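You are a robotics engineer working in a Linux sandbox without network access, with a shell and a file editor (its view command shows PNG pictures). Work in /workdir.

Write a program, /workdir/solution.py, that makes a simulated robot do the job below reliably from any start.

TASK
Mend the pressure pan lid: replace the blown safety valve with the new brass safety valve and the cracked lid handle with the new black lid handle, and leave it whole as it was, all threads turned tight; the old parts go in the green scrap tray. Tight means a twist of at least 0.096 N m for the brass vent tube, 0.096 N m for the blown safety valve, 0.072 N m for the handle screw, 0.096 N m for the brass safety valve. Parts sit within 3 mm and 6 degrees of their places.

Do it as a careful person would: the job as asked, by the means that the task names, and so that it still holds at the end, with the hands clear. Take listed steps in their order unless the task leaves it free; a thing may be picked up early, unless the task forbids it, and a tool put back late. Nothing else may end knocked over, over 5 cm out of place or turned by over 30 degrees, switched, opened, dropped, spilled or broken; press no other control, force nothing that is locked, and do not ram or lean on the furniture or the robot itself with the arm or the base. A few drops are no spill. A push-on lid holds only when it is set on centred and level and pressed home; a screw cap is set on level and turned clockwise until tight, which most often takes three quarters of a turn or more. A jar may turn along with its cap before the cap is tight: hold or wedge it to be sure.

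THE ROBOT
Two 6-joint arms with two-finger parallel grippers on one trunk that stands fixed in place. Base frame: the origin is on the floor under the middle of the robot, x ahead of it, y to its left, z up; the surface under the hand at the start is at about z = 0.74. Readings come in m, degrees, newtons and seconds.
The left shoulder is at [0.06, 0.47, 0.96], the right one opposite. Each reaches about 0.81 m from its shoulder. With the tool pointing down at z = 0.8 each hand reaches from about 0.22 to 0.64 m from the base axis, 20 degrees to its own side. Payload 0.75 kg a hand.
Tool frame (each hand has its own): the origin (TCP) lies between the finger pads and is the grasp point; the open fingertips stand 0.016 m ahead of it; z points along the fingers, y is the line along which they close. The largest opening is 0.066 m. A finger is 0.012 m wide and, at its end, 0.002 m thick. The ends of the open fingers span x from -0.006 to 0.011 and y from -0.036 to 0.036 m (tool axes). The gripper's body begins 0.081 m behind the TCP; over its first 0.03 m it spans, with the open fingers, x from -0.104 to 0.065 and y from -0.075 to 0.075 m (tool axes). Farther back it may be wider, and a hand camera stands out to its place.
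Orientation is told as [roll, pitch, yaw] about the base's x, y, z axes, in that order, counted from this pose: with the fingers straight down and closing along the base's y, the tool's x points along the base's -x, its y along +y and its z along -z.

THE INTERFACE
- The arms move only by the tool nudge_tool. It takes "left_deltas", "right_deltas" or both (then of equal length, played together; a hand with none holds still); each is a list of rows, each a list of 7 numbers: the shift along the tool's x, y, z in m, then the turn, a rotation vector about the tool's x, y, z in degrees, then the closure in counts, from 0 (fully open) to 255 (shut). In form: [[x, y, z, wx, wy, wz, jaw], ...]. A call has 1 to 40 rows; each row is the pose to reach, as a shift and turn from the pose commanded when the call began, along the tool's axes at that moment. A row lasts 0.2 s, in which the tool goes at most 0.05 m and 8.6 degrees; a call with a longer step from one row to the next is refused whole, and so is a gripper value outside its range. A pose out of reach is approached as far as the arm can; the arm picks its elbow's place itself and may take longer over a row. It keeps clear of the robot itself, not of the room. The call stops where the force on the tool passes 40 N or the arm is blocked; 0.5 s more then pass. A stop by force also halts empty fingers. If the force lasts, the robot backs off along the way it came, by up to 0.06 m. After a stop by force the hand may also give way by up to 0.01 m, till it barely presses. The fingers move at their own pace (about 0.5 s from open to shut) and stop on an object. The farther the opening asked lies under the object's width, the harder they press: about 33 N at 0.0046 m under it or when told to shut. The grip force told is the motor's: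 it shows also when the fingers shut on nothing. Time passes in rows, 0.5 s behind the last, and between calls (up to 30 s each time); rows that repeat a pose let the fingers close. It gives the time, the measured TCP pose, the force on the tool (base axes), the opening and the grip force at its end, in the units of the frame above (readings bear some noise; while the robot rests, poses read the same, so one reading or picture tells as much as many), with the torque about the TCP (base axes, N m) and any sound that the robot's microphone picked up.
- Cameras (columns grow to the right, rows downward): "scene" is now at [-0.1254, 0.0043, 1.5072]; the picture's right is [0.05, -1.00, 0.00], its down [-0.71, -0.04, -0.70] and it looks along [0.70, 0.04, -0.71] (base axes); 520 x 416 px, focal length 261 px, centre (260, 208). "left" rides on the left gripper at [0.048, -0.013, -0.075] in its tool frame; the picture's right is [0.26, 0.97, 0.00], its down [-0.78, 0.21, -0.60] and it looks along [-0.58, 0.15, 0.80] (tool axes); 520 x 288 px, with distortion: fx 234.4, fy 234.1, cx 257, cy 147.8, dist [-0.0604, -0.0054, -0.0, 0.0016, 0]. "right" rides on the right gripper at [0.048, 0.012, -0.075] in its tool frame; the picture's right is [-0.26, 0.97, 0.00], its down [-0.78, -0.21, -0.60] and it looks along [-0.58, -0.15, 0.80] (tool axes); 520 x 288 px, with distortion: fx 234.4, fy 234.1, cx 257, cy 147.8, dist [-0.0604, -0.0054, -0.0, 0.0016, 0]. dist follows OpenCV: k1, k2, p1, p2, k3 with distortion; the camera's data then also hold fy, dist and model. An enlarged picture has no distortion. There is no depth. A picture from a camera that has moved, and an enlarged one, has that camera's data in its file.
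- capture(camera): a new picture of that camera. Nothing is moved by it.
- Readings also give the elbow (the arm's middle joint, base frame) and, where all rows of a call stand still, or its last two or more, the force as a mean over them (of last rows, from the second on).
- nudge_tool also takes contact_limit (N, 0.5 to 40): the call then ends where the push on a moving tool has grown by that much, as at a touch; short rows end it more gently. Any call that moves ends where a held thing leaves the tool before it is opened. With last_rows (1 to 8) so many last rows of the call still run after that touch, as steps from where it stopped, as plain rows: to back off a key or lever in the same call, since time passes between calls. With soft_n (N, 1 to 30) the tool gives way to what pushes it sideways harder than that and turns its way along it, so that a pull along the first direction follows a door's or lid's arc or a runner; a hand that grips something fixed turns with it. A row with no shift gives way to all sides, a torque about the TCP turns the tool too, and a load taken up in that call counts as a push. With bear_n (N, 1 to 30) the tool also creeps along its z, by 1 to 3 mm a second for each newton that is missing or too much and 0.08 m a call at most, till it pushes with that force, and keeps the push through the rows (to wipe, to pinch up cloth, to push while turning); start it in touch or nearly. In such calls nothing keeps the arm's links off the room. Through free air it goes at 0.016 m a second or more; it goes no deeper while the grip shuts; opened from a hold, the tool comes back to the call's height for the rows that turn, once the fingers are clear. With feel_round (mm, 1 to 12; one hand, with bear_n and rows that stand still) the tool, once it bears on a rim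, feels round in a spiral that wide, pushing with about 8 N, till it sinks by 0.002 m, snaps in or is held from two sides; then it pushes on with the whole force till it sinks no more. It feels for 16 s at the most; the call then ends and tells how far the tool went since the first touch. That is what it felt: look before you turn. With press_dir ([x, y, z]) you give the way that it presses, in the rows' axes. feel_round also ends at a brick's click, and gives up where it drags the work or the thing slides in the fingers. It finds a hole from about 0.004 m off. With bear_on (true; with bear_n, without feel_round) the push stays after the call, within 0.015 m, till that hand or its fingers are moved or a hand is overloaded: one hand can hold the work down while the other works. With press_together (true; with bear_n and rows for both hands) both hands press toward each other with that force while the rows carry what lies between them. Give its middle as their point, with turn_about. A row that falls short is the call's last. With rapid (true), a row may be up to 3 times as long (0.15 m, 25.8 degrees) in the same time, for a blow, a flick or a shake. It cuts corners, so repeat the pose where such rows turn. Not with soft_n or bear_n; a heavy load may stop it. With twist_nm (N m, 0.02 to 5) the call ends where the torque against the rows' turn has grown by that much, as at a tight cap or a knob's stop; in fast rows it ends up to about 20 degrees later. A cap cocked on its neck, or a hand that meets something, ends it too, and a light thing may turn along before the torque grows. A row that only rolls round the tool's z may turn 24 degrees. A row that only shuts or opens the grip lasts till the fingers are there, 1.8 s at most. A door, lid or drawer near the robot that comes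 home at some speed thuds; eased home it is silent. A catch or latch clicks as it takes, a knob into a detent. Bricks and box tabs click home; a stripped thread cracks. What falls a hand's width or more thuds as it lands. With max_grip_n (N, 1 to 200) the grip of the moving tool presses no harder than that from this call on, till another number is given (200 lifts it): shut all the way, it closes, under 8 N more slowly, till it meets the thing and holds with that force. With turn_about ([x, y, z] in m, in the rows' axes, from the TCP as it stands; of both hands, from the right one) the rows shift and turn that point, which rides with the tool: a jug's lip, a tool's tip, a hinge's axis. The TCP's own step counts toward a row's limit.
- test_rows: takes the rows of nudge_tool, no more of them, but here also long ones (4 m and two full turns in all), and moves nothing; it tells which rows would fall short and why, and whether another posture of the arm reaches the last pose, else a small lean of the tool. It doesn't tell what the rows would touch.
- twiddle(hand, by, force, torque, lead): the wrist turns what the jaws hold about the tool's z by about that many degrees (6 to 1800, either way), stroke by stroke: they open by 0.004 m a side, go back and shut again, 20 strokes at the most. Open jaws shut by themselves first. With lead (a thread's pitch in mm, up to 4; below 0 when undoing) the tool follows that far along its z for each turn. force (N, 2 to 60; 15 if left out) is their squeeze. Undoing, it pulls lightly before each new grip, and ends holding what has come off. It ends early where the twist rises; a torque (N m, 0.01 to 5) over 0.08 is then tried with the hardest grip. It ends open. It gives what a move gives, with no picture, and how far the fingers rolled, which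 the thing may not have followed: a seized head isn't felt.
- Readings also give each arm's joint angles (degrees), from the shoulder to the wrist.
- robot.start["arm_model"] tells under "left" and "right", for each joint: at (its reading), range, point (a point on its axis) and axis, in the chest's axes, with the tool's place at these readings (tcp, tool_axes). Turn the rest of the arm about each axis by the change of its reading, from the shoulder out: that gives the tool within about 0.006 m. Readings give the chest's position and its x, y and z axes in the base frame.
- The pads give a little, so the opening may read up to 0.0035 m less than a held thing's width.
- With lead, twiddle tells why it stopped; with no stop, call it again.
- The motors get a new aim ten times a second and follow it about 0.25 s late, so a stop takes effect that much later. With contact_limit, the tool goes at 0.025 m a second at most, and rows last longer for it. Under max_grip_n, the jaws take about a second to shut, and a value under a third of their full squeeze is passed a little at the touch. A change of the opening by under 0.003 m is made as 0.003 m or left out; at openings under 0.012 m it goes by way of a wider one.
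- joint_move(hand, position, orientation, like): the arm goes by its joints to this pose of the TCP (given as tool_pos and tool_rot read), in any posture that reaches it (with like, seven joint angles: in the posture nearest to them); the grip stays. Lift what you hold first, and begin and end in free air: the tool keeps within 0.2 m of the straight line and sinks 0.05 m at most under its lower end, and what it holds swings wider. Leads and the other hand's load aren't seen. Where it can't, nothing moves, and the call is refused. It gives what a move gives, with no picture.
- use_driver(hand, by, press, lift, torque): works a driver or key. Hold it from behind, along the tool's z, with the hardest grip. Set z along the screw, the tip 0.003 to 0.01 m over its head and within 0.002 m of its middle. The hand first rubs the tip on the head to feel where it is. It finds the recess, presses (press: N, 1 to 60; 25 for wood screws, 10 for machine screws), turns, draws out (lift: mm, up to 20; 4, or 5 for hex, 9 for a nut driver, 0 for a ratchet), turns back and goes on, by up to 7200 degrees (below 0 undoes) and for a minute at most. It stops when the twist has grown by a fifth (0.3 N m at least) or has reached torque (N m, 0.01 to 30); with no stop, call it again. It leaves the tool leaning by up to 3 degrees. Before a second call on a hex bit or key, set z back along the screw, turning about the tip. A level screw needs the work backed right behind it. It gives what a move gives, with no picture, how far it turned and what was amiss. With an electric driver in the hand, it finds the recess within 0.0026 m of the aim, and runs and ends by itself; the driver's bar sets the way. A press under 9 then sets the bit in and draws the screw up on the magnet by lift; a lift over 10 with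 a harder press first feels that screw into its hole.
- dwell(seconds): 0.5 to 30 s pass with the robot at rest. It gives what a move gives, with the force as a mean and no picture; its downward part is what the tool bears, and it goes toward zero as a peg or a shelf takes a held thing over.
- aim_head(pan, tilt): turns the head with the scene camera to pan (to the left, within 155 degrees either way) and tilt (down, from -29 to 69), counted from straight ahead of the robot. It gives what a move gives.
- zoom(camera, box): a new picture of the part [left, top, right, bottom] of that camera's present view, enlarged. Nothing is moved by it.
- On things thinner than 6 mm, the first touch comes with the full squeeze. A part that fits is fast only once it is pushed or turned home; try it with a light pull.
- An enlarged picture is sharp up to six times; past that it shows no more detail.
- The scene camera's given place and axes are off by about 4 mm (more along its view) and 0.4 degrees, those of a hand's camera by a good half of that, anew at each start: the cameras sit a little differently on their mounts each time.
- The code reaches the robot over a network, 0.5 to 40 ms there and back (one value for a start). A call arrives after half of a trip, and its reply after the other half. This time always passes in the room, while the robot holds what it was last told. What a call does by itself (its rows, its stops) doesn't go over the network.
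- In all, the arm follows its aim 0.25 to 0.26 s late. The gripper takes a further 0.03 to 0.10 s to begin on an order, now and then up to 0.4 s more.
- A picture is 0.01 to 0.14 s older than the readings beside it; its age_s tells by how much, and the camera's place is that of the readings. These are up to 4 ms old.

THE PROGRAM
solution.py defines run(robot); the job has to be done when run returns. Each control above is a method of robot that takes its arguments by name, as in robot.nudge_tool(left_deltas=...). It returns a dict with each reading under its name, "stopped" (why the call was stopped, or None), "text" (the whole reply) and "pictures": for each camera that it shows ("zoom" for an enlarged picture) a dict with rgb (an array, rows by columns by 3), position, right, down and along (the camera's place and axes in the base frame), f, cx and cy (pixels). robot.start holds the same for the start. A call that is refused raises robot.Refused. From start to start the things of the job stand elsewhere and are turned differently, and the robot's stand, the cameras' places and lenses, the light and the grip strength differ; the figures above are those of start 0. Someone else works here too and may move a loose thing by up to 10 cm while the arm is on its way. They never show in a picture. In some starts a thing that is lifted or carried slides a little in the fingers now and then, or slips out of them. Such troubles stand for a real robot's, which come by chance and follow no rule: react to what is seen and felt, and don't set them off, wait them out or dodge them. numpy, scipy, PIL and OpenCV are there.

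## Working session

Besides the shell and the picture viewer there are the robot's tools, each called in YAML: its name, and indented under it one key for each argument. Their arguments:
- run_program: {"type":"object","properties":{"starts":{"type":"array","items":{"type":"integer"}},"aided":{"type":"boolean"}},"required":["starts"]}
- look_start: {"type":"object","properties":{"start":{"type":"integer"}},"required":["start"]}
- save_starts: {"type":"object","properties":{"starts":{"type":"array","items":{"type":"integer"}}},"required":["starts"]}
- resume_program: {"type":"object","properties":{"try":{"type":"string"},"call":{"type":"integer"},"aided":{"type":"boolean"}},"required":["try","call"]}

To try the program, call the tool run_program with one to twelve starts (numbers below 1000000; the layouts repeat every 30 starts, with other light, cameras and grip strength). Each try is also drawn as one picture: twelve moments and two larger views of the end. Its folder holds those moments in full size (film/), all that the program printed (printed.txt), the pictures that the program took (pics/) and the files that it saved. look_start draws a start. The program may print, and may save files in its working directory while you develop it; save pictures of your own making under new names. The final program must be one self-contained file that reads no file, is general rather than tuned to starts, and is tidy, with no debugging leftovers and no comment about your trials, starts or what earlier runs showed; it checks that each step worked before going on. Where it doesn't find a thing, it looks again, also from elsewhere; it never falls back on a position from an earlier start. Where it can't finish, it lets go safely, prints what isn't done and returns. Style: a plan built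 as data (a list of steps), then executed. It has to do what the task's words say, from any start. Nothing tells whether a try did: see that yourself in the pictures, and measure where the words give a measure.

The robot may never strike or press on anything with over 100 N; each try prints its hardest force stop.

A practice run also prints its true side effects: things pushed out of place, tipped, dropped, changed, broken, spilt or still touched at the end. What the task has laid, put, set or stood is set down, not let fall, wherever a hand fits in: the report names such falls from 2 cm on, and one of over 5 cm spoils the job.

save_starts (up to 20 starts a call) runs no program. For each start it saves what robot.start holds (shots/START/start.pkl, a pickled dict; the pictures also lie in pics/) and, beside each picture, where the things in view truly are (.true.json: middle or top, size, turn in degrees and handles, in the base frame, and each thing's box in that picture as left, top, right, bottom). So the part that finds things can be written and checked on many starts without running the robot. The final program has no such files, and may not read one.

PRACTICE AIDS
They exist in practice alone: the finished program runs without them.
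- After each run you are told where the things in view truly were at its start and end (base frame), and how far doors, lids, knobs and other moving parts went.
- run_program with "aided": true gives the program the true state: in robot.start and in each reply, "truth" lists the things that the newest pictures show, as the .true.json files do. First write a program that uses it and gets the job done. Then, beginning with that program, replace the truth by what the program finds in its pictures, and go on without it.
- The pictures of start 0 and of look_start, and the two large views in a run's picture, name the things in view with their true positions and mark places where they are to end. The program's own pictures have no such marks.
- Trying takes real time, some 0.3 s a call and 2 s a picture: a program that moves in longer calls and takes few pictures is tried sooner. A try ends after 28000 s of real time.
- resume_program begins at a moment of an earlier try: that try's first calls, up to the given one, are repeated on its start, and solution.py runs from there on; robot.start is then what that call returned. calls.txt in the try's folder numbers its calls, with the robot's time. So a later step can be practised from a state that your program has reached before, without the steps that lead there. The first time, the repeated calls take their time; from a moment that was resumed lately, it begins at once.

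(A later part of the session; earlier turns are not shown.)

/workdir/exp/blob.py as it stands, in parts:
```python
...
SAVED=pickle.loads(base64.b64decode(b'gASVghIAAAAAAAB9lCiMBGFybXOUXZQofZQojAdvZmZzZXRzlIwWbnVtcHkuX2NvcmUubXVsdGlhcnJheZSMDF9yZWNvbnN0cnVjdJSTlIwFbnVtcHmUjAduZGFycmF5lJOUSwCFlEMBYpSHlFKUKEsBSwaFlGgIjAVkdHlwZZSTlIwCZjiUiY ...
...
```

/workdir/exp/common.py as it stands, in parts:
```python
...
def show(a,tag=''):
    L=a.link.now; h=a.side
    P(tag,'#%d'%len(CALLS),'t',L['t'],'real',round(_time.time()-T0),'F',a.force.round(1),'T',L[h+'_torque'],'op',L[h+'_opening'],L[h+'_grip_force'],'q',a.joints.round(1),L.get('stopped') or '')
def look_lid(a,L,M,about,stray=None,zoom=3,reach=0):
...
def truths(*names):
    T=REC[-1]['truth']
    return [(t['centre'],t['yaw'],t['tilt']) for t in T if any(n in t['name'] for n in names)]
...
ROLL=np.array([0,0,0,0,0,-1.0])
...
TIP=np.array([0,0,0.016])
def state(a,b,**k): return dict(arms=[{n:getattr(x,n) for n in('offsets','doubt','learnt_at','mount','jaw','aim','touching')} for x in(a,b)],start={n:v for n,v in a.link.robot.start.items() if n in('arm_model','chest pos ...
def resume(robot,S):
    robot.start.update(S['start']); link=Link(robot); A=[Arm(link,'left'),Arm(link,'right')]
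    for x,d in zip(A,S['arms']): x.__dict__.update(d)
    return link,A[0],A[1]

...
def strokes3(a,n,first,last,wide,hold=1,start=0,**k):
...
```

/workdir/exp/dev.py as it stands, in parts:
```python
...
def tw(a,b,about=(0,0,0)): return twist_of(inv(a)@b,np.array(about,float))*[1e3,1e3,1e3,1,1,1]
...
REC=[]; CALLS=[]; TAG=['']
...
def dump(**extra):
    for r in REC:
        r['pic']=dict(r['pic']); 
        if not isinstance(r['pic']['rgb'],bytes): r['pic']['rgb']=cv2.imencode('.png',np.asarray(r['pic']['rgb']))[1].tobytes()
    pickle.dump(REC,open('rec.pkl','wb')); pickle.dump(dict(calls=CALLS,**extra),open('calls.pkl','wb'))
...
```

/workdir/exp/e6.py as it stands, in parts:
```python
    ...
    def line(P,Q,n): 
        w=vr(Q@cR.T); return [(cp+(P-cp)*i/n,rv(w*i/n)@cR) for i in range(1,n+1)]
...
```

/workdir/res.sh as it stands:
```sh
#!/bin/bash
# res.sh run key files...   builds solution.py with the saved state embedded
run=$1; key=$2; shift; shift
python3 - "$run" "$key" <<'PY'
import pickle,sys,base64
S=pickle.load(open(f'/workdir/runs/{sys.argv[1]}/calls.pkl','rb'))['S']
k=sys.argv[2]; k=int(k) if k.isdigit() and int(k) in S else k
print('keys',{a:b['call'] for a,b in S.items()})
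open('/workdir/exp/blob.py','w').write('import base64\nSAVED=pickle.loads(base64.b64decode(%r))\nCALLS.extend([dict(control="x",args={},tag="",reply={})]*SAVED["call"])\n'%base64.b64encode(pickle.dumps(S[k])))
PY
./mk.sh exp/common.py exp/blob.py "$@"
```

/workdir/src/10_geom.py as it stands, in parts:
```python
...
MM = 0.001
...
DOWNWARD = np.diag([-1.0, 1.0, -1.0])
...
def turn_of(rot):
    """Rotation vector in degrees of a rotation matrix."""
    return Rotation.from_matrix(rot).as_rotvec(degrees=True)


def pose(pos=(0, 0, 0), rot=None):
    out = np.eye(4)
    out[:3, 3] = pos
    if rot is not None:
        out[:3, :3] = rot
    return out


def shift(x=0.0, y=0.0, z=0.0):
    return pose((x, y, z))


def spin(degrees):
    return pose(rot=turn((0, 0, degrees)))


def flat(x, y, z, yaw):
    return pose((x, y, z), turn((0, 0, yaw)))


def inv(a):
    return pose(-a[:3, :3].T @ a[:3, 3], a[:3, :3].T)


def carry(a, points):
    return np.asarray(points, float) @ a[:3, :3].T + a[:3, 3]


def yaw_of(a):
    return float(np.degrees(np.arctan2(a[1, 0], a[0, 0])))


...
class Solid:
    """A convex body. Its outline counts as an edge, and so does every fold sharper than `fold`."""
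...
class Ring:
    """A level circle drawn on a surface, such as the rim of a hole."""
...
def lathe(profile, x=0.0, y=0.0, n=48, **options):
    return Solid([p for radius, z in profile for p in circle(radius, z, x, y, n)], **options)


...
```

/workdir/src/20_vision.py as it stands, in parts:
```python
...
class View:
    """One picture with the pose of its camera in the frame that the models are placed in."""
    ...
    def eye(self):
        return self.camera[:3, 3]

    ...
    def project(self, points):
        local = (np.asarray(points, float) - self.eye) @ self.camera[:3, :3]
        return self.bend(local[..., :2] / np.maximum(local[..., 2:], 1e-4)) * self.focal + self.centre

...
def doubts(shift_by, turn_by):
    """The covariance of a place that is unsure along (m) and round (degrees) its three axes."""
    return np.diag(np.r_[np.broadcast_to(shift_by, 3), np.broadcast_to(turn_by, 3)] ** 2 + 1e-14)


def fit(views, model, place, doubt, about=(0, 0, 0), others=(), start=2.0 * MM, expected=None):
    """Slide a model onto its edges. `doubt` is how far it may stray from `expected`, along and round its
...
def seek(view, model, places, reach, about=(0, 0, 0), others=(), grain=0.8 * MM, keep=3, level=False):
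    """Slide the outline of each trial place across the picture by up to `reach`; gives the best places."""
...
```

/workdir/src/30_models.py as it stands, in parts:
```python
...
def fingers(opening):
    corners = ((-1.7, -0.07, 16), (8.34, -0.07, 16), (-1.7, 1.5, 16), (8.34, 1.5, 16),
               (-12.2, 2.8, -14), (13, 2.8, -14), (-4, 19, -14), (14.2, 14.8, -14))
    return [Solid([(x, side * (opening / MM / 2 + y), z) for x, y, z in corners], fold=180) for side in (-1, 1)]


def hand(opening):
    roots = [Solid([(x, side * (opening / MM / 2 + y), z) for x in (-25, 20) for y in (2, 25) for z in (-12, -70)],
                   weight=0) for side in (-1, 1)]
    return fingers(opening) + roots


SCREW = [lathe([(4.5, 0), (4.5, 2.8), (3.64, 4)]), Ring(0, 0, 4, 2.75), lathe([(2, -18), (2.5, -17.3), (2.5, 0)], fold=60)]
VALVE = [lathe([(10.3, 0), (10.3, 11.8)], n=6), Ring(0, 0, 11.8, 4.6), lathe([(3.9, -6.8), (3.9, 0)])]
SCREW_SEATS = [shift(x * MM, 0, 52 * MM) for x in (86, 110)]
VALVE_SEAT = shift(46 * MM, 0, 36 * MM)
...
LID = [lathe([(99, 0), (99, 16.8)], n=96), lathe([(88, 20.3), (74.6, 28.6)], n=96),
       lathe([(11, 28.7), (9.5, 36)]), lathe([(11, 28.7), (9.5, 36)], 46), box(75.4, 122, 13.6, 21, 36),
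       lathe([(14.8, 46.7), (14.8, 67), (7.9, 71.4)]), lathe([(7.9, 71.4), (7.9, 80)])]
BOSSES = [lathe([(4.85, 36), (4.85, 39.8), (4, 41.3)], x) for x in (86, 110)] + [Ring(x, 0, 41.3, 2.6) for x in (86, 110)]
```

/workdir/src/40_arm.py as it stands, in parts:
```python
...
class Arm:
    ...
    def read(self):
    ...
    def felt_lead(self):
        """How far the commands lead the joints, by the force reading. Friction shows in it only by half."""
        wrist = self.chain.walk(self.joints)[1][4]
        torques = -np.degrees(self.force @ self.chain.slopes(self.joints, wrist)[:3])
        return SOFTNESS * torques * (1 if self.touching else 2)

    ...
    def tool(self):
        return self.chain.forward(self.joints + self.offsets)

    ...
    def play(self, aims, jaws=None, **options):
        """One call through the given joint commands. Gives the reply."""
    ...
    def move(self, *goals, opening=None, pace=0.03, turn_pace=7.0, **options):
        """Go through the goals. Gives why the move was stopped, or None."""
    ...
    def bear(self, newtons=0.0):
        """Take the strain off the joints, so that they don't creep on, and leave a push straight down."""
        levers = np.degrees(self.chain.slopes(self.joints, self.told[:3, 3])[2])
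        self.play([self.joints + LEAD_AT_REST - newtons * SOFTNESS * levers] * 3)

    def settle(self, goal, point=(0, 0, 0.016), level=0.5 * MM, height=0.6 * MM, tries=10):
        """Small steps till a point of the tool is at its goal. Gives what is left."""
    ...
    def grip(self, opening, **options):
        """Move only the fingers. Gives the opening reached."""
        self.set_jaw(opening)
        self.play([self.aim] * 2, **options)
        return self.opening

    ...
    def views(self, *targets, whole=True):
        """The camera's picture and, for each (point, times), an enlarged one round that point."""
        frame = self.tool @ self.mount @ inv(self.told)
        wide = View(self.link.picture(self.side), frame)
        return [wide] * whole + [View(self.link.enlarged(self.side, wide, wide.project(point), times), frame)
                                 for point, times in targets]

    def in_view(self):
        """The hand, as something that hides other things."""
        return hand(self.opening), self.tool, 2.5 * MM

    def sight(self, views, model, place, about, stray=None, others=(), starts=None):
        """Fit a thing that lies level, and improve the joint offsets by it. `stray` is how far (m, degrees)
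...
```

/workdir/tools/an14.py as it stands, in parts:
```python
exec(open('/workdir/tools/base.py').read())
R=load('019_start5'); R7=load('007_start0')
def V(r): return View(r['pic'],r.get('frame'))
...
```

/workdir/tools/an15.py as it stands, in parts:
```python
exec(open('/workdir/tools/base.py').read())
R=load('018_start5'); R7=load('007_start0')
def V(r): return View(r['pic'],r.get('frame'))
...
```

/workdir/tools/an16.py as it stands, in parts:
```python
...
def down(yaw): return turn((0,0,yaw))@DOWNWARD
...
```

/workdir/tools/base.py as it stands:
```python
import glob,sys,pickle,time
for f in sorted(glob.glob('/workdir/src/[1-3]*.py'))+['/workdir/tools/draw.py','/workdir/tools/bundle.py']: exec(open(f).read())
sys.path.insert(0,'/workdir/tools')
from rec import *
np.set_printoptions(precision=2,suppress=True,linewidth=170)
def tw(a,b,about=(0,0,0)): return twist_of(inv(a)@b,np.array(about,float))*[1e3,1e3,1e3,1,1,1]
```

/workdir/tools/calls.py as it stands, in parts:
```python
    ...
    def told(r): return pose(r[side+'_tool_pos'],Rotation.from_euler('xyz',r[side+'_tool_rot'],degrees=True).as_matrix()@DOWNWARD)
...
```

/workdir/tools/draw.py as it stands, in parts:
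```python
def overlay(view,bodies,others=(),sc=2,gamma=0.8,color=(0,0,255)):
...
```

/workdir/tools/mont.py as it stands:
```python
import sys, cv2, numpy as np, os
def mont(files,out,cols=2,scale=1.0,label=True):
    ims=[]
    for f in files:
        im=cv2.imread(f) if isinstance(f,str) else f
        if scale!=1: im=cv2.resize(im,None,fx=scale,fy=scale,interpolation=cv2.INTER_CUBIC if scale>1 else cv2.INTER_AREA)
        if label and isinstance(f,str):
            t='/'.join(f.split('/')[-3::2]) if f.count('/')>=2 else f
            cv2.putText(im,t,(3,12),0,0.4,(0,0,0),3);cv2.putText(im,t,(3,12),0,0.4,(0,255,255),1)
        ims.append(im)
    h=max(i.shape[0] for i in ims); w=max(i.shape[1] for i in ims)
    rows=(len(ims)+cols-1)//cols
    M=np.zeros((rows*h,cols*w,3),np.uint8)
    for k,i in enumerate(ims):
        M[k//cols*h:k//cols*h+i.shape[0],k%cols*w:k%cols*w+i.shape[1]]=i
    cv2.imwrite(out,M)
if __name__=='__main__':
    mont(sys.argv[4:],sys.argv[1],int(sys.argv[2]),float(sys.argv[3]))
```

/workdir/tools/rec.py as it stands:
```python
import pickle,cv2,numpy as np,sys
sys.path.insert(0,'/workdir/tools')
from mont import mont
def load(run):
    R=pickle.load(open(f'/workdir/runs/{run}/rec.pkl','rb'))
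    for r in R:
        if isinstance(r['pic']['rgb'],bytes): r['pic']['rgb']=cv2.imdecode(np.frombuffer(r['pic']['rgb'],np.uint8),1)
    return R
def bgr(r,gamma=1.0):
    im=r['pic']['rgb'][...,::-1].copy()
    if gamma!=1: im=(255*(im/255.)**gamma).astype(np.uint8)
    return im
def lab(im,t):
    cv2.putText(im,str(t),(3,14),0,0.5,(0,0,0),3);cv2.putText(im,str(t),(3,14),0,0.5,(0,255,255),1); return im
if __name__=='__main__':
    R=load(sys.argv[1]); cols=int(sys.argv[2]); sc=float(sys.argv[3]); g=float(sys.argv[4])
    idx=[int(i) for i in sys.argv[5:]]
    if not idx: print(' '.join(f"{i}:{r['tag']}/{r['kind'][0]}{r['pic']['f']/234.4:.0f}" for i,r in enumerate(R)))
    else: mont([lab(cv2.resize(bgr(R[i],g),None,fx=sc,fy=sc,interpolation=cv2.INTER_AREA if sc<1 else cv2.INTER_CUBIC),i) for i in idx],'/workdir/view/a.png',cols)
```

View /workdir/start0/pics/000_scene.png

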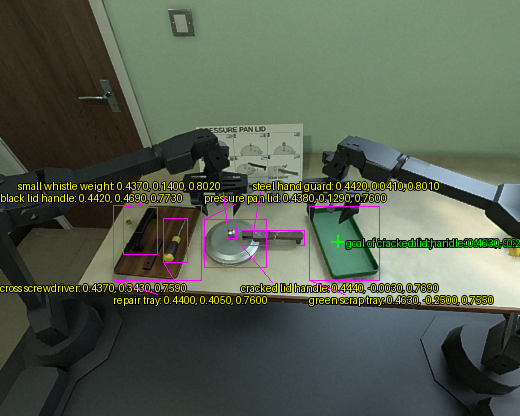

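```bash
cd /workdir; cat tools/draw.py tools/bundle.py tools/an17.py; python3 tools/rec.py 020_start5 2 1.3 0.7 18 19 22 23 0 2
```

```text
def overlay(view,bodies,others=(),sc=2,gamma=0.8,color=(0,0,255)):
    im=(255*(view.rgb[...,::-1]/255.)**gamma).astype(np.uint8)
    im=cv2.resize(im,None,fx=sc,fy=sc,interpolation=cv2.INTER_CUBIC)
    cols=[color,(255,0,255),(0,200,255),(255,128,0)]
    for k,(model,place) in enumerate(bodies):
        o=Outline(view,model,place,others,spacing=2.5,most=3000)
        if len(o.points)==0: continue
        for u,v in view.project(carry(place,o.points))*sc:
            im[int(v):int(v)+1,int(u):int(u)+1]=cols[k%4]
            if sc>=1.5: im[int(v):int(v)+2,int(u):int(u)+1]=cols[k%4]
    return im
# offline: fit shape parameters and one pose per group of views
from scipy.spatial import cKDTree
def index_outline(o,model,place):
    eye=carry(inv(place),o.view.eye); best=np.full(len(o.points),1e9); out=np.zeros((len(o.points),4))
    for k,part in enumerate(model):
        if part.weight<=0: continue
        a,b=part.edges(eye)
        if not len(a): continue
        tr=cKDTree(part.points); ia=tr.query(a)[1]; ib=tr.query(b)[1]
        d=b-a; t=np.clip(((o.points[:,None]-a)*d).sum(2)/(d*d).sum(1),0,1)
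        dist=np.linalg.norm(o.points[:,None]-a-t[...,None]*d,axis=2); e=dist.argmin(1); r=np.arange(len(e))
        m=dist[r,e]<best; best[m]=dist[r,e][m]; out[m]=np.c_[np.full(len(e),k),ia[e],ib[e],t[r,e]][m]
    off=np.r_[0,np.cumsum([len(p.points) for p in model])]
    k=out[:,0].astype(int)
    return off[k]+out[:,1].astype(int),off[k]+out[:,2].astype(int),out[:,3:]
def bundle(make,P,sig,groups,places,about,slack,spreads=(1.0,0.7,0.5,0.4,0.3,0.2,0.15,0.15),others=None):
    names=[n for n in P if sig.get(n,2)>0]; P=dict(P); P0=dict(P); places=list(places); exp=list(places); about=np.array(about,float)
    probes=np.diag([1e-5]*3+[1e-2]*3); n=len(names); G=len(groups)
    for sp in spreads:
        cache={}
        def get(arg):
            if arg not in cache:
                mk=make if arg is None else (lambda P:make(P,arg))
                model=mk(P); V0=np.concatenate([p.points for p in model])
                cache[arg]=model,[(np.concatenate([p.points for p in mk({**P,k:P[k]+0.01})])-V0)/0.01 for k in names]
            return cache[arg]
        A=[];B=[];W=[];SP=[]
        for g,views in enumerate(groups):
            pl=places[g]
            for v in views:
                model,dV=get(getattr(v,'arg',None))
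                o=Outline(v,model,pl,others[g] if others else (),spacing=3)
                if len(o.points)<4: continue
                ia,ib,t=index_outline(o,model,pl)
                s=max(1.2,sp*MM*v.scale(carry(pl,about))); goal,ac,cl=o.match(pl,s)
                px=v.project(carry(pl,o.points)); J=np.zeros((len(px),n+6*G))
                for i,d in enumerate(dV): J[:,i]=((v.project(carry(pl,o.points+0.01*(d[ia]*(1-t)+d[ib]*t)))-px)*ac).sum(1)/0.01
                for i,p in enumerate(probes): J[:,n+6*g+i]=((v.project(carry(pl@twist(p,about),o.points))-px)*ac).sum(1)/p[i]
                A.append(J);B.append(((goal-px)*ac).sum(1));W.append(cl);SP.append(np.full(len(cl),s))
        A,B,W,SP=map(np.concatenate,(A,B,W,SP))
        sg=np.r_[[sig.get(k,2) for k in names],np.tile(slack,G)]
        x0=np.r_[[P[k]-P0[k] for k in names],np.concatenate([twist_of(inv(e)@p,about) for e,p in zip(exp,places)])]
        x=np.zeros(len(sg)); As=A*sg
        for it in range(6):
            w=0.25*W/(0.5*SP**2+(B-A@x)**2); H=As.T@(As*w[:,None])+np.eye(len(sg))
            x=sg*np.linalg.solve(H,As.T@(w*B)-x0/sg)
        for i,k in enumerate(names): P[k]+=x[i]
        places=[p@twist(x[n+6*g:n+6*g+6],about) for g,p in enumerate(places)]
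    sd=np.sqrt(np.diag(np.linalg.inv(H)))*sg
    print(', '.join(f'{k}={P[k]:.2f}({sd[i]:.2f})' for i,k in enumerate(names)))
    return P,places
exec(open('/workdir/tools/base.py').read())
R=load('020_start5')
def V(r): return View(r['pic'],r.get('frame'))
def make(P): return LID[:2]+[lathe([(P['r0'],28.7),(P['r1'],P['z'])],46),Ring(46,0,P['z'],P['h'])]+LID[4:]+BOSSES
P=dict(r0=10.2,r1=10,z=36,h=4.4); m=make(P)
e=flat(0.396,0.130,0.74,69); about=(0.046,0,0.036); groups=[];places=[];oth=[]
for g in((18,19),(20,21),(22,23)):
    vs=[V(R[i]) for i in g]; T=R[g[0]]['tool']; o=[(hand(0.019),T,2*MM),(VALVE,T@pose((0,0,0.016),DOWNWARD),4*MM)]
    c=seek(vs[0],m,[e@twist(np.r_[0,0,0,0,0,a],np.array(about)) for a in(-3,0,3)],0.015,about,o)
    f=max((fit(vs,m,p,doubts(0.002,[.5,.5,2]),about,o) for s,p in c),key=lambda f:f.score); print(f.score,tw(e,f.place,about)); groups.append(vs);places.append(f.place);oth.append(o)
P,places=bundle(make,P,{},groups,places,about,[0.002]*3+[.5,.5,2],others=oth)
print(places[-1][:3,3],yaw_of(places[-1]))
mont([overlay(groups[k][j],[(make(P),places[k])],oth[k],sc=1) for k in range(3) for j in(0,1)],'/workdir/view/a.png',3)
```

View /workdir/view/a.png

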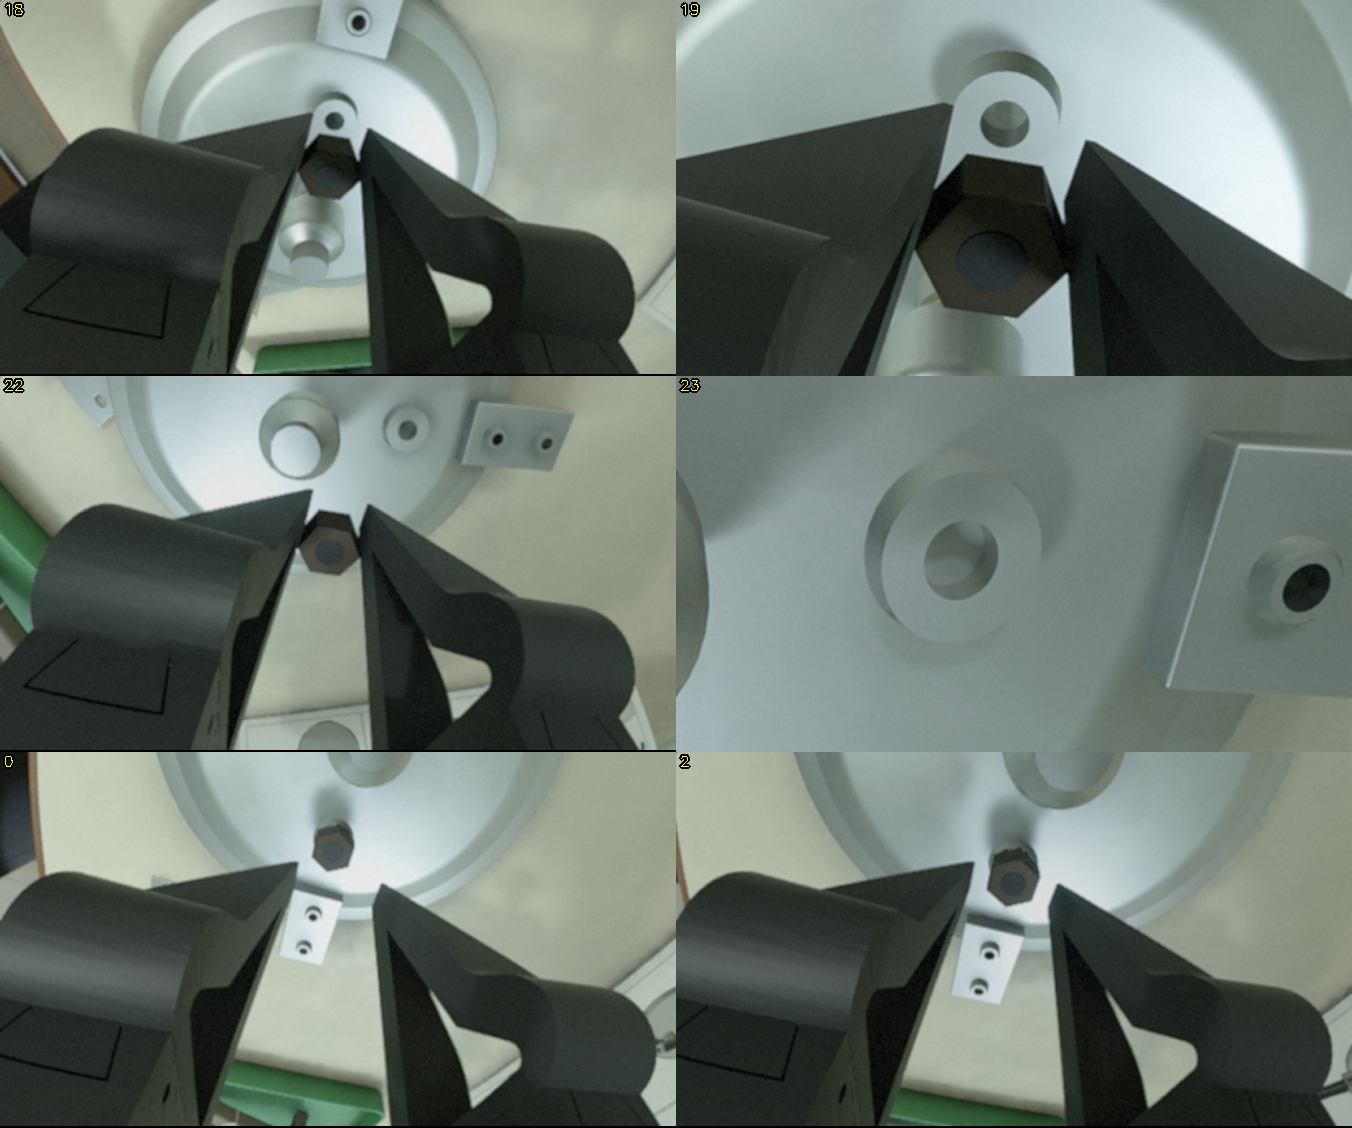

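```bash
cd /workdir; python3 tools/rec.py 019_start5; python3 tools/rec.py 018_start5; cat > tools/an18.py <<'E'
exec(open('/workdir/tools/base.py').read())
R=load('020_start5'); R2=load('019_start5'); R3=load('018_start5')
def V(r): return View(r['pic'],inv(r['tool'])@r['frame'])
sel=[R[22],R[0],R2[1],R3[8] if R3[8]['kind']!='zoom' else R3[9]]
ims=[]
for r in sel:
    side=r['cam']; op=r['read'][side+'_opening']; print(side,op)
    im=overlay(V(r),[(fingers(op),np.eye(4))],sc=1.5)
    for x in range(0,520,50): cv2.line(im,(int(x*1.5),0),(int(x*1.5),8),(0,255,255)); cv2.putText(im,str(x),(int(x*1.5),20),0,0.4,(0,255,255))
    for y in range(0,288,50): cv2.line(im,(0,int(y*1.5)),(8,int(y*1.5)),(0,255,255)); cv2.putText(im,str(y),(10,int(y*1.5)),0,0.4,(0,255,255))
    ims.append(im)
mont(ims,'/workdir/view/a.png',2)
E
python3 tools/an18.py
```

```text
left 0.0183
left 0.0277
left 0.0598
left 0.0077Traceback (most recent call last):
  File "/workdir/tools/rec.py", line 16, in <module>
    R=load(sys.argv[1]); cols=int(sys.argv[2]); sc=float(sys.argv[3]); g=float(sys.argv[4])
                                  ~~~~~~~~^^^
IndexError: list index out of range
Traceback (most recent call last):
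  File "/workdir/tools/rec.py", line 16, in <module>
    R=load(sys.argv[1]); cols=int(sys.argv[2]); sc=float(sys.argv[3]); g=float(sys.argv[4])
                                  ~~~~~~~~^^^
IndexError: list index out of range
```

View /workdir/view/a.png

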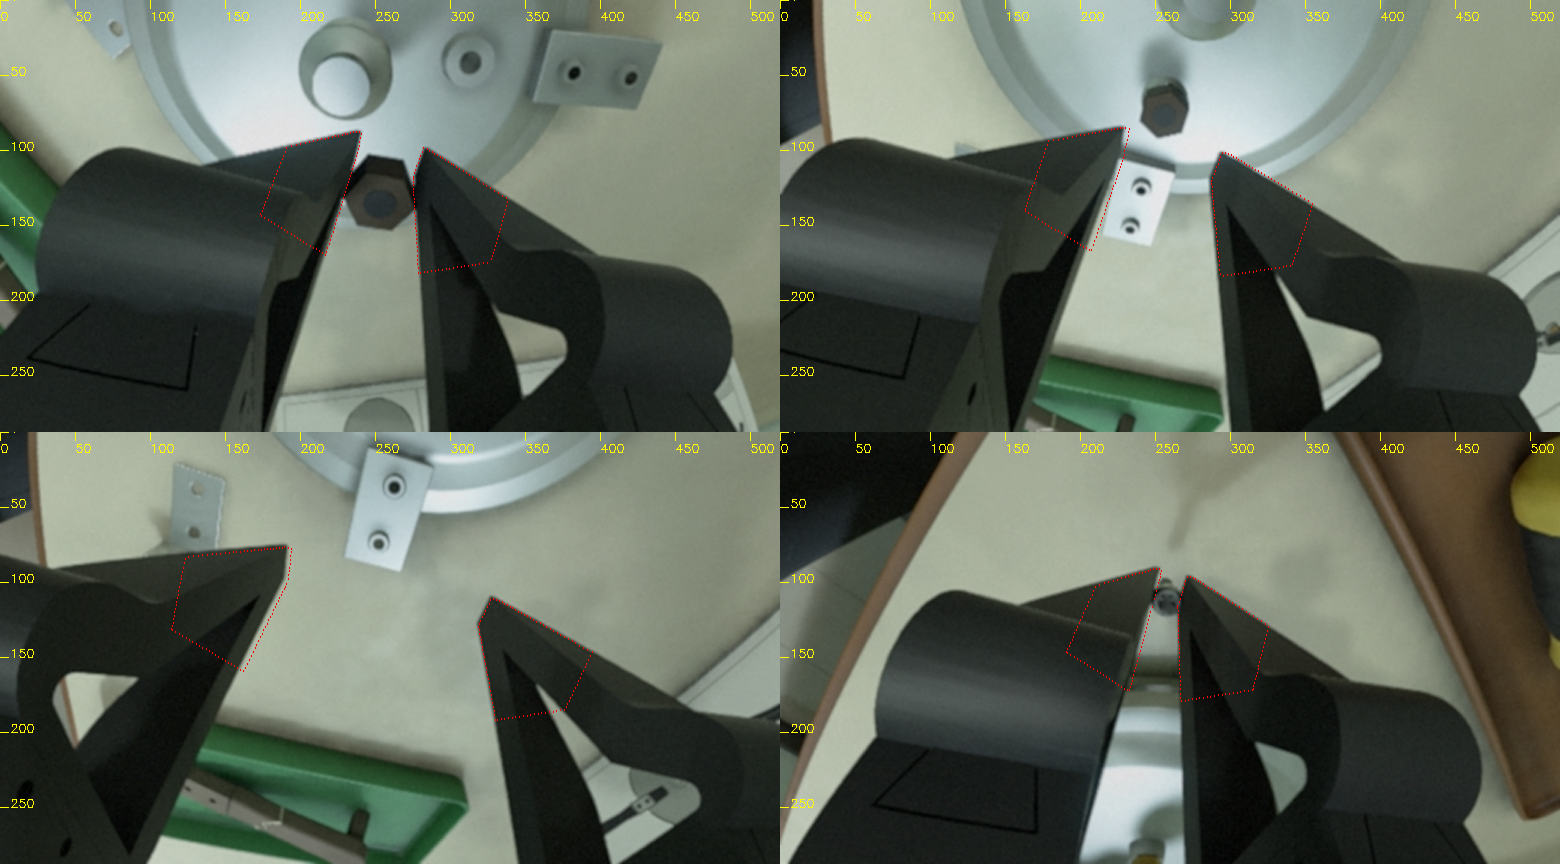

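```bash
cd /workdir; cat > tools/an18.py <<'E'
exec(open('/workdir/tools/base.py').read())
from scipy.optimize import minimize
R=load('020_start5'); R2=load('019_start5'); R3=load('018_start5')
def V(r): return View(r['pic'],inv(r['tool'])@r['frame'])
sel=[R[22],R[0],R2[1],R3[8] if R3[8]['kind']!='zoom' else R3[9]]
vs=[V(r) for r in sel]; ops=[r['read']['left_opening'] for r in sel]
# hand-picked silhouette outlines (left finger, right finger)
polys=[[[(240,87),(135,110),(80,98),(55,105),(32,140),(25,195),(0,210),(0,288),(175,288),(228,140)],[(283,98),(395,168),(455,178),(480,205),(488,240),(480,275),(490,288),(285,288),(276,120)]],
[[(229,85),(110,104),(52,92),(22,102),(0,135),(0,288),(152,288),(228,105)],[(293,101),(412,170),(478,182),(500,210),(505,245),(498,275),(508,288),(305,288),(287,120)]],
[[(192,75),(35,90),(0,82),(0,288),(100,288),(190,98)],[(327,110),(472,185),(520,195),(520,288),(352,288),(319,127)]],
[[(252,90),(160,115),(117,105),(92,113),(70,145),(63,205),(12,288),(199,288),(250,110)],[(271,96),(375,163),(435,174),(460,200),(468,235),(460,272),(470,288),(268,288),(265,118)]]]
masks=[]
for p in polys:
    m=np.zeros((288,520),np.uint8)
    for q in p: cv2.fillPoly(m,[np.array(q)],1)
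    masks.append(m)
tip=[(-1.7,-0.07,16),(8.34,-0.07,16),(-1.7,1.5,16),(8.34,1.5,16)]
def parts(x):
    cone=tip+[(x[0],x[1],-66),(x[2],x[3],-66),(x[4],x[5],-66),(x[6],x[7],-66)]
    kn=[(a,b,c) for b in (x[8],x[9]) for a,c in ((x[10],x[11]),(x[12],x[13]),(x[14],x[15]),(x[16],-70),(0,-70))]
    return cone,kn
def draw(x,v,op,S=3):
    m=np.zeros((288*S,520*S),np.uint8)
    for P in parts(x):
        for s in(-1,1):
            Q=np.array(P)*MM; Q[:,1]=s*(Q[:,1]+op/2)
            i=np.array([(a,b) for a in range(len(Q)) for b in range(a)]); t=np.linspace(0,1,12)[:,None,None]
            Q=(Q[i[:,0]]*t+Q[i[:,1]]*(1-t)).reshape(-1,3); loc=(Q-v.eye)@v.camera[:3,:3]; Q=Q[loc[:,2]>0.008]
            if len(Q)>2: cv2.fillConvexPoly(m,cv2.convexHull(np.clip(v.project(Q)*S,-9000,9000).astype(np.int32)),255)
    return cv2.resize(m,(520,288),interpolation=cv2.INTER_AREA)/255
x0=np.array([-30,7.8,21,7.8,-8,49,24,38, 6,28, 14,-32,28,-38,30,-50,22.])
def cost(x): return sum(np.abs(draw(x,v,o,1)-m).sum() for v,o,m in zip(vs,ops,masks))+2*((x-x0)**2).sum()
rng=np.random.default_rng(0); x=x0.copy(); c=cost(x); print(c)
for i in range(5000):
    y=x+rng.normal(size=len(x))*(rng.random(len(x))<0.2)*rng.choice([0.3,1,3]); d=cost(y)
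    if d<c: x,c=y,d
print(c,x.round(1))
ims=[]
for v,o in zip(vs,ops):
    im=v.rgb[...,::-1].copy(); m=(draw(x,v,o)>0.5).astype(np.uint8); cv2.drawContours(im,cv2.findContours(m,cv2.RETR_LIST,1)[0],-1,(0,0,255)); ims.append(im)
mont(ims,'/workdir/view/a.png',2)
E
time python3 tools/an18.py
```

```text
50053.0
13082.221121476823 [-28.6   9.1  21.4   8.3  -8.8  42.9  20.6  26.5   8.9  27.1  15.1 -24.5  21.5 -39.2  27.7 -50.9  12.2]
real	0m21.780s
user	0m21.897s
sys	0m0.040s
```

View /workdir/view/a.png

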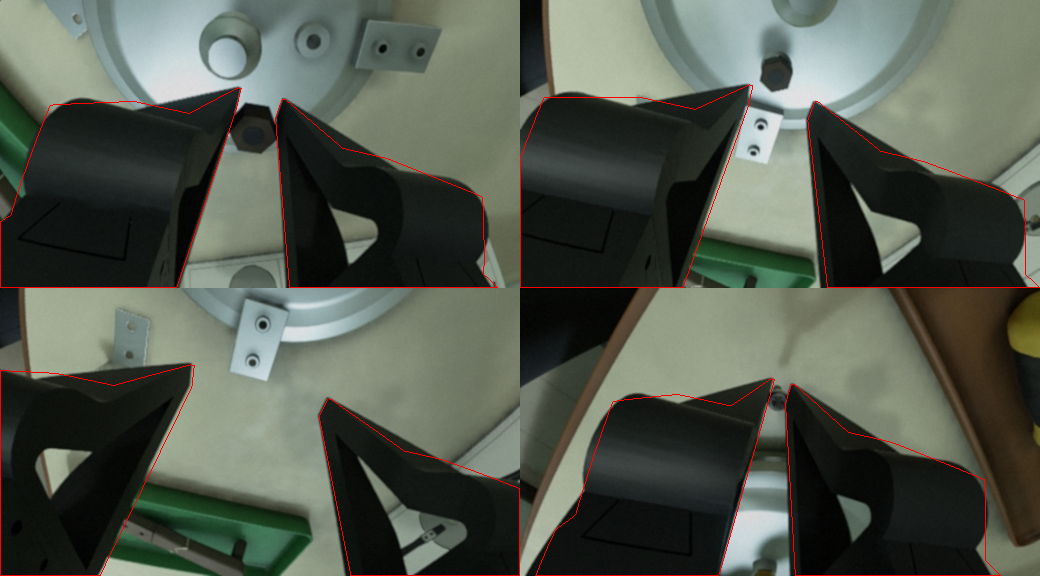

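```bash
cd /workdir; python3 - <<'E'
s=open('src/30_models.py').read()
a=s.index('def hand('); b=s.index('SCREW = ')
s=s[:a]+'''def hand(opening):
    finger = ((-1.7, -0.07, 16), (8.34, -0.07, 16), (-1.7, 1.5, 16), (8.34, 1.5, 16),
              (-30.4, 7.8, -66), (21.1, 7.8, -66), (-8, 49.3, -66), (24.4, 37.8, -66))
    knuckle = [(x, y, z) for y in (9, 27) for x, z in ((15, -24.5), (21.5, -39), (27.7, -51), (12, -70), (0, -70))]
    return [Solid([(x, side * (opening / MM / 2 + y), z) for x, y, z in corners], weight=0)
            for side in (-1, 1) for corners in (finger, knuckle)]


'''+s[b:]
s=s.replace("lathe([(11, 28.7), (9.5, 36)], 46), box","lathe([(10.58, 28.7), (9.55, 36)], 46), box")
s+="VALVE_HOLE = [Ring(46, 0, 36, 4.43)]\n"
open('src/30_models.py','w').write(s)
s=open('src/40_arm.py').read()
s=s.replace("return hand(self.opening), self.tool, 2.5 * MM","return hand(self.opening), self.tool, 1.0 * MM")
open('src/40_arm.py','w').write(s)
E
cat > exp/e18.py <<'E'
def run(robot):
  S={}
  try:
    link,a,b=resume(robot,SAVED); L=flat(0.396,0.130,0.74,69); about=np.array([0.046,0,0.036]); M=LID+BOSSES+VALVE_HOLE
    a.aim=a.joints+a.felt_lead()
    def peek(tag):
        V=a.views(); P(tag,len(CALLS),len(REC)-1,link.now['t'],(carry(inv(L),carry(a.tool,TIP))*1e3),a.force.round(1),a.opening,[(t['centre'],t['yaw'],t['tilt'],t['foot_top_z']) for t in REC[-1]['truth'] if 'blown' in t['name']],truths('pan lid')[0],'real',round(_time.time()-T0))
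    def tq(r): return round(float(np.array(r['left_torque'])@a.told[:3,2]),3)
    V=a.views((carry(a.tool,(0,0,0.012)),3),whole=False); G=pose((0,0,0.0145),DOWNWARD)
    c=seek(V[0],VALVE,[a.tool@G@spin(y) for y in range(0,60,10)],0.005,others=[a.in_view()],grain=0.3*MM)
    f=max((fit(V,VALVE,p,doubts([.003,.003,.003],[3,3,8]),others=[a.in_view()]) for s,p in c),key=lambda f:f.score)
    G=inv(a.tool)@f.place; P('in hand',f.score,G[:3,3]*1e3,turn_of(G[:3,:3]@DOWNWARD),np.sqrt(np.diag(f.doubt))*[1e3,1e3,1e3,1,1,1])
    foot=carry(G,(0,0,-0.0068))
    def at(h,yaw=-170): 
        R=down(yaw_of(L)+yaw); return pose(carry(L,(0.046,0,0.036+h*MM))-R@foot,R)
    for h,stray,reach in((40,(0.006,4),0.015),(20,None,0)):
        a.move(at(h,-180)); V=a.views((carry(L,about),3)); o=[(VALVE,a.tool@G,1.5*MM)]
        c=[p for s,p in seek(V[0],M,[L],reach,about,[a.in_view()]+o)] if reach else None
        f=a.sight(V,M,L,about,stray,others=o,starts=c); P('lid',f.score,tw(L,f.place,about),a.offsets); L=f.place
    a.move(at(4,-180),pace=0.008); P('settle',a.settle(at(2.5,-180),foot,level=0.4*MM,height=1*MM)*1e3); peek('above')
    for h in (0,-2,-4,-6):
        a.move(at(h,-180),pace=0.002); peek('down%d'%h)
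    a.touching=True; a.bear(4); peek('bear'); S[0]=state(a,b,L=L,call=len(CALLS))
    a.play([a.aim+ROLL*x for x in(15,30,30)]); peek('turned'); a.touching=False; a.grip(0.028); a.bear(0); peek('open')
    def at2(z): return L@shift(0.046,0,z*MM)@pose(rot=down(-180))@shift(0,0,-0.016)
    a.move(at2(40)); a.settle(at2(39.5),height=0.7*MM,level=0.7*MM); a.bear(0); peek('ready')
    for i in range(8):
        r=strokes3(a,3,-30,30,0.028,hold=1); peek('stroke'); S[i+1]=state(a,b,L=L,call=len(CALLS))
  finally: dump(S=S)
E
./res.sh 020_start5 out exp/e18.py
```

```text
keys {1: 297, 3: 301, 5: 305, 7: 309, 9: 313, 'out': 326}
```

resume_program:
  try: "020_start5"
  call: 326
  aided: true

```text
start 5: the program ran to its end; ended at 724 s after 47 calls; force stops 0; side effects: none; picture: runs/021_start5/film.png
truly, at the start (base frame, m): pressure pan lid middle [0.421, 0.212, 0.76], turned -87.0 degrees; black lid handle middle [0.46, 0.572, 0.773], turned -2.0 degrees; steel hand guard middle [0.425, 0.124, 0.801], turned -87.0 degrees; brass vent tube middle [0.42, 0.224, 0.787], turned -87.0 degrees; small whistle weight middle [0.42, 0.224, 0.802], turned -87.0 degrees; brass safety valve middle [0.311, 0.43, 0.753], turned -100.0 degrees; handle screw middle [0.424, 0.138, 0.785], turned -87.0 degrees; handle screw middle [0.425, 0.114, 0.785], turned -87.0 degrees; blown safety valve middle [0.422, 0.178, 0.779], turned -87.0 degrees; cracked lid handle middle [0.427, 0.08, 0.769], turned -87.0 degrees; scrap tray top [0.437, -0.151, 0.744], turned -87.0 degrees; green scrap tray middle [0.437, -0.151, 0.755], turned -87.0 degrees; cross screwdriver middle [0.456, 0.445, 0.759], turned -2.0 degrees; repair tray middle [0.458, 0.507, 0.76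], turned -92.0 degrees
truly, at the end (base frame, m): pressure pan lid middle [0.411, 0.14, 0.76], turned 87.0 degrees; black lid handle middle [0.46, 0.572, 0.773], turned -2.0 degrees; steel hand guard middle [0.336, 0.022, 0.751], turned -171.0 degrees; brass vent tube middle [0.41, 0.129, 0.787], turned 87.0 degrees; small whistle weight middle [0.41, 0.129, 0.802], turned 87.0 degrees; brass safety valve middle [0.311, 0.43, 0.753], turned -100.0 degrees; blown safety valve middle [0.413, 0.175, 0.779], turned 104.0 degrees; cracked lid handle middle [0.41, -0.152, 0.752], turned 0.0 degrees; scrap tray top [0.437, -0.151, 0.744], turned -87.0 degrees; cross screwdriver middle [0.456, 0.445, 0.759], turned -2.0 degrees; green scrap tray middle [0.437, -0.151, 0.755], turned -87.0 degrees; repair tray middle [0.458, 0.507, 0.76], turned -92.0 degrees; pan lid leaflet middle [0.782, 0.138, 0.873], turned -95.0 degrees
```

```bash
cd /workdir; cat runs/021_start5/log.txt; python3 tools/calls.py 021_start5 327 360 | cut -c1-260
```

```text
in hand 0.7971214943222309 [-5.49 -0.2  15.37] [ -1.74   1.03 -34.6 ] [0.23 0.13 0.33 0.59 0.67 0.74]
lid 0.6034818030320501 [-4.73 -0.41  0.17  0.    0.   -1.91] [-0.58  0.33 -0.72  2.49  0.82  0.55]
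lid 0.6742120694715339 [ 0.07  0.28 -0.1   0.    0.   -0.02] [-0.59  0.32 -0.73  2.5   0.84  0.52]
settle [-0.31 -0.21  0.2 ]
above 339 6 645.6 [51.64 -0.29 44.46] [ 0.2  0.7 -0.8] 0.0183 [([0.412, 0.174, 0.789], 103.0, 1, [0.78, 0.799])] ([0.4, 0.141, 0.76], 69.0, 0) real 130
down0 341 7 646.6 [51.7   1.71 40.65] [ 0.9 -0.1  2.4] 0.0183 [([0.41, 0.175, 0.786], 103.0, 1, [0.776, 0.795])] ([0.4, 0.141, 0.76], 69.0, 0) real 132
down-2 343 8 647.3 [51.69  1.57 40.64] [-6.8  6.3  6.7] 0.0183 [([0.41, 0.175, 0.786], 103.0, 1, [0.776, 0.795])] ([0.4, 0.141, 0.76], 69.0, 0) real 133
down-4 345 9 648.2 [50.28 -1.14 40.61] [-1.2  2.3  1.5] 0.0183 [([0.413, 0.172, 0.785], 103.0, 0, [0.776, 0.795])] ([0.4, 0.141, 0.76], 69.0, 0) real 134
down-6 347 10 649.4 [50.93 -1.51 37.89] [-3.6  3.9  4.3] 0.0183 [([0.413, 0.173, 0.782], 103.0, 0, [0.773, 0.792])] ([0.4, 0.141, 0.76], 69.0, 0) real 135
bear 349 11 650.5 [51.04 -1.   37.9 ] [-3.6  3.4 -0.6] 0.0183 [([0.412, 0.173, 0.782], 103.0, 0, [0.773, 0.792])] ([0.4, 0.141, 0.76], 69.0, 0) real 137
turned 351 12 651.6 [50.93 -2.11 37.89] [-1.6  1.6 -3.7] 0.0183 [([0.411, 0.175, 0.782], 73.0, 0, [0.773, 0.792])] ([0.399, 0.142, 0.761], 69.0, 0) real 139
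open 354 13 653.9 [51.19 -1.61 38.09] [-0.7  0.7 -1.2] 0.0282 [([0.411, 0.175, 0.782], 73.0, 0, [0.773, 0.792])] ([0.399, 0.142, 0.76], 69.0, 0) real 140
ready 357 14 656.5 [45.04  0.08 39.85] [ 2.8 -2.7 -0.7] 0.0282 [([0.411, 0.175, 0.782], 73.0, 0, [0.773, 0.792])] ([0.399, 0.142, 0.76], 69.0, 0) real 142
stroke 359 15 665.1 [46.11  1.66 38.83] [ 3.1 -2.  -1.8] 0.0282 [([0.41, 0.174, 0.782], -103.0, 0, [0.772, 0.791])] ([0.398, 0.142, 0.76], 68.0, 0) real 150
stroke 361 16 673.4 [45.89  1.07 39.13] [ 0.5 -1.4 -0.6] 0.0284 [([0.411, 0.175, 0.781], 88.0, 0, [0.772, 0.791])] ([0.397, 0.143, 0.76], 67.0, 0) real 157
stroke 363 17 682.1 [45.93  0.37 39.53] [ 1.8 -0.8 -0.7] 0.0277 [([0.41, 0.174, 0.781], -80.0, 0, [0.771, 0.79])] ([0.394, 0.143, 0.76], 63.0, 0) real 166
stroke 365 18 690.7 [45.4   1.19 39.63] [ 1.4 -2.3 -1.4] 0.0279 [([0.411, 0.174, 0.78], 102.0, 0, [0.77, 0.789])] ([0.392, 0.145, 0.76], 57.0, 0) real 175
stroke 367 19 698.8 [45.41  1.42 39.73] [-1.1  1.7 -0.7] 0.0279 [([0.411, 0.174, 0.779], -77.0, 0, [0.77, 0.789])] ([0.392, 0.146, 0.76], 56.0, 0) real 183
stroke 369 20 707.3 [45.52  1.67 39.73] [-0.9  1.3 -0.6] 0.0279 [([0.41, 0.174, 0.779], 101.0, 0, [0.769, 0.788])] ([0.391, 0.145, 0.76], 55.0, 0) real 192
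stroke 371 21 715.5 [45.43  1.78 40.05] [-1.   0.7 -0.8] 0.0282 [([0.41, 0.174, 0.779], -75.0, 0, [0.769, 0.788])] ([0.415, 0.208, 0.76], -98.0, 0) real 202
stroke 373 22 724.2 [46.54  0.45 40.14] [-1.3  1.2 -0.6] 0.0279 [([0.413, 0.175, 0.779], 104.0, 0, [0.769, 0.788])] ([0.411, 0.14, 0.76], 87.0, 0) real 211
329 11 -4.02 15.40 -19.41 | -9.06 35.19 -44.26 |  8.21 -4.00 12.21 | -0.18 -2.45  2.27 | -1.20 -32.40 31.20 | -80.39 -96.84 16.45 [  57.1 -153.  -228.2] [8.1, -6.7, -3.0] [0.17, 0.08, -0.04] 0.0183 
332 1  0.61  0.29 -19.09 |  3.79  2.06 -42.53 |  0.11  0.41 11.90 | -0.19 -0.09  2.16 | -2.45 -2.63 31.37 | -1.41 -1.37 16.41 [ -0.1  -2.9 -18.3] [0.5, -0.1, 3.3] [0.08, 0.13, 0.04] 0.0183 
335 3  0.09 -0.02 -18.98 |  1.73  1.77 -42.57 |  0.42  0.03 12.30 | -0.04  0.10  2.02 | -2.16 -1.74 30.96 | -0.05 -0.32 16.68 [  0.8  -1.  -14.3] [0.6, -0.7, 3.2] [0.16, 0.08, -0.03] 0.0183 
336 2 -0.10  0.00 -19.08 |  0.23  0.45 -42.79 | -0.45  0.01 11.83 |  0.22  0.01  2.23 |  0.15 -0.05 31.16 | -0.10  0.01 16.57 [-0.9  0.7 -3.7] [-6.2, 5.4, 0.3] [-0.12, -0.14, -0.03] 0.0183 
337 2 -0.00  0.00 -19.08 | -0.31  0.02 -43.12 |  0.25 -0.04 12.13 |  0.05  0.00  2.28 | -0.03  0.02 31.12 |  0.01  0.00 16.57 [ 0.1 -0.1  0. ] [-2.7, 2.6, 0.3] [-0.15, -0.15, -0.01] 0.0183 
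338 2 -0.01  0.01 -19.10 | -0.05 -0.01 -43.16 |  0.08  0.02 12.19 |  0.05 -0.00  2.34 |  0.01 -0.01 31.14 |  0.00  0.01 16.56 [-0.1  0.   0. ] [0.2, 0.7, -0.8] [-0.1, -0.14, 0.0] 0.0183 
340 2  0.17  0.05 -18.98 |  0.69  0.24 -42.71 |  0.73  0.44 12.48 | -0.28  0.05  2.01 | -0.81 -0.49 30.81 |  0.37  0.04 16.89 [-1.8  0.8 -3.8] [0.9, -0.1, 2.4] [0.14, 0.12, -0.05] 0.0183 
342 1  0.05  0.05 -18.99 |  0.16 -0.01 -42.54 | -0.26  0.02 12.19 | -0.14 -0.16  2.03 | -0.43 -0.07 30.45 |  0.16  0.35 16.71 [ 0.1 -0.1  0. ] [-6.8, 6.3, 6.7] [-0.14, -0.06, 0.0] 0.0183 
344 2 -0.03  0.09 -19.11 | -0.21 -0.01 -42.74 | -0.12  0.03 12.05 | -0.03 -0.05  2.04 | -0.53 -0.84 30.77 | -0.21  0.02 16.47 [ 1.7 -2.3  0. ] [-1.2, 2.3, 1.5] [0.07, 0.13, 0.05] 0.0183 
346 3 -0.21 -0.06 -19.26 |  0.48  0.40 -42.65 | -0.04 -0.11 12.11 |  0.11 -0.09  2.25 | -0.24 -0.17 30.70 | -0.12 -0.30 16.64 [ 0.6  0.4 -2.7] [-3.6, 3.9, 4.3] [0.11, 0.1, 0.08] 0.0183 
348 3  0.04 -0.01 -19.21 | -0.64 -0.03 -43.26 |  0.19  0.05 12.25 | -0.09  0.04  2.12 |  0.02  0.07 30.64 | -0.03 -0.03 16.65 [-0.4  0.3  0. ] [-4.9, 3.2, -0.4] [-0.12, -0.14, 0.0] 0.0183 
350 3  0.00 -0.04 -19.17 | -0.00  0.01 -43.27 |  0.00 -0.01 12.26 | -0.00  0.03  2.09 | -0.00 -0.29 30.93 | -30.00 -30.14 16.79 [ 0.9 -0.5  0. ] [-1.6, 1.6, -3.7] [0.04, -0.14, -0.01] 0.0183 
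352 2  0.00  0.03 -19.20 |  0.00  0.04 -43.31 |  0.00 -0.09 12.36 |  0.00 -0.06  2.15 |  0.00  0.25 30.68 |  0.00  0.06 16.72 [-0.3  0.2  0.1] [-3.3, 3.5, -0.1] [-0.1, -0.16, -0.02] 0.0282 
353 3 -0.01 -0.02 -19.19 | -0.27 -0.03 -43.55 |  0.05  0.04 12.37 |  0.00  0.00  2.15 |  0.02 -0.01 30.70 | -0.05 -0.02 16.69 [0.  0.2 0.1] [2.0, -2.0, -0.7] [0.08, 0.16, 0.07] 0.0282 
355 5  0.72  0.58 -19.05 | -0.57  0.03 -44.15 | -0.62 -0.43 12.19 |  0.22  0.26  2.11 |  0.90  0.78 30.82 | 30.99 30.79 16.90 [-3.4 -4.1  1.5] [-1.1, 1.5, -3.5] [-0.13, -0.18, -0.04] 0.0282 
356 3 -0.09  0.04 -19.19 |  0.52 -0.07 -43.57 |  0.36  0.08 12.47 |  0.02  0.20  1.93 | -0.06 -0.16 30.92 | -0.11  0.02 16.77 [-0.4 -0.8  0.2] [3.1, -3.5, -1.1] [0.19, 0.11, 0.01] 0.0282 
358 28  0.00  0.04 -19.23 |  0.00 -0.01 -43.56 |  0.00  0.26 12.21 |  0.00 -0.29  2.22 |  0.00  0.03 30.89 |  0.00  0.02 16.75 [-1.   1.5 -1. ] [3.1, -2.0, -1.8] [0.03, 0.09, 0.05] 0.0282 
360 28  0.00 -0.01 -19.22 |  0.00 -0.06 -43.50 |  0.00  0.04 12.17 |  0.00  0.04  2.18 |  0.00 -0.19 31.09 |  0.00  0.26 16.49 [ 0.4 -0.4  0.3] [0.5, -1.4, -0.6] [-0.04, 0.05, 0.02] 0.0284 
```

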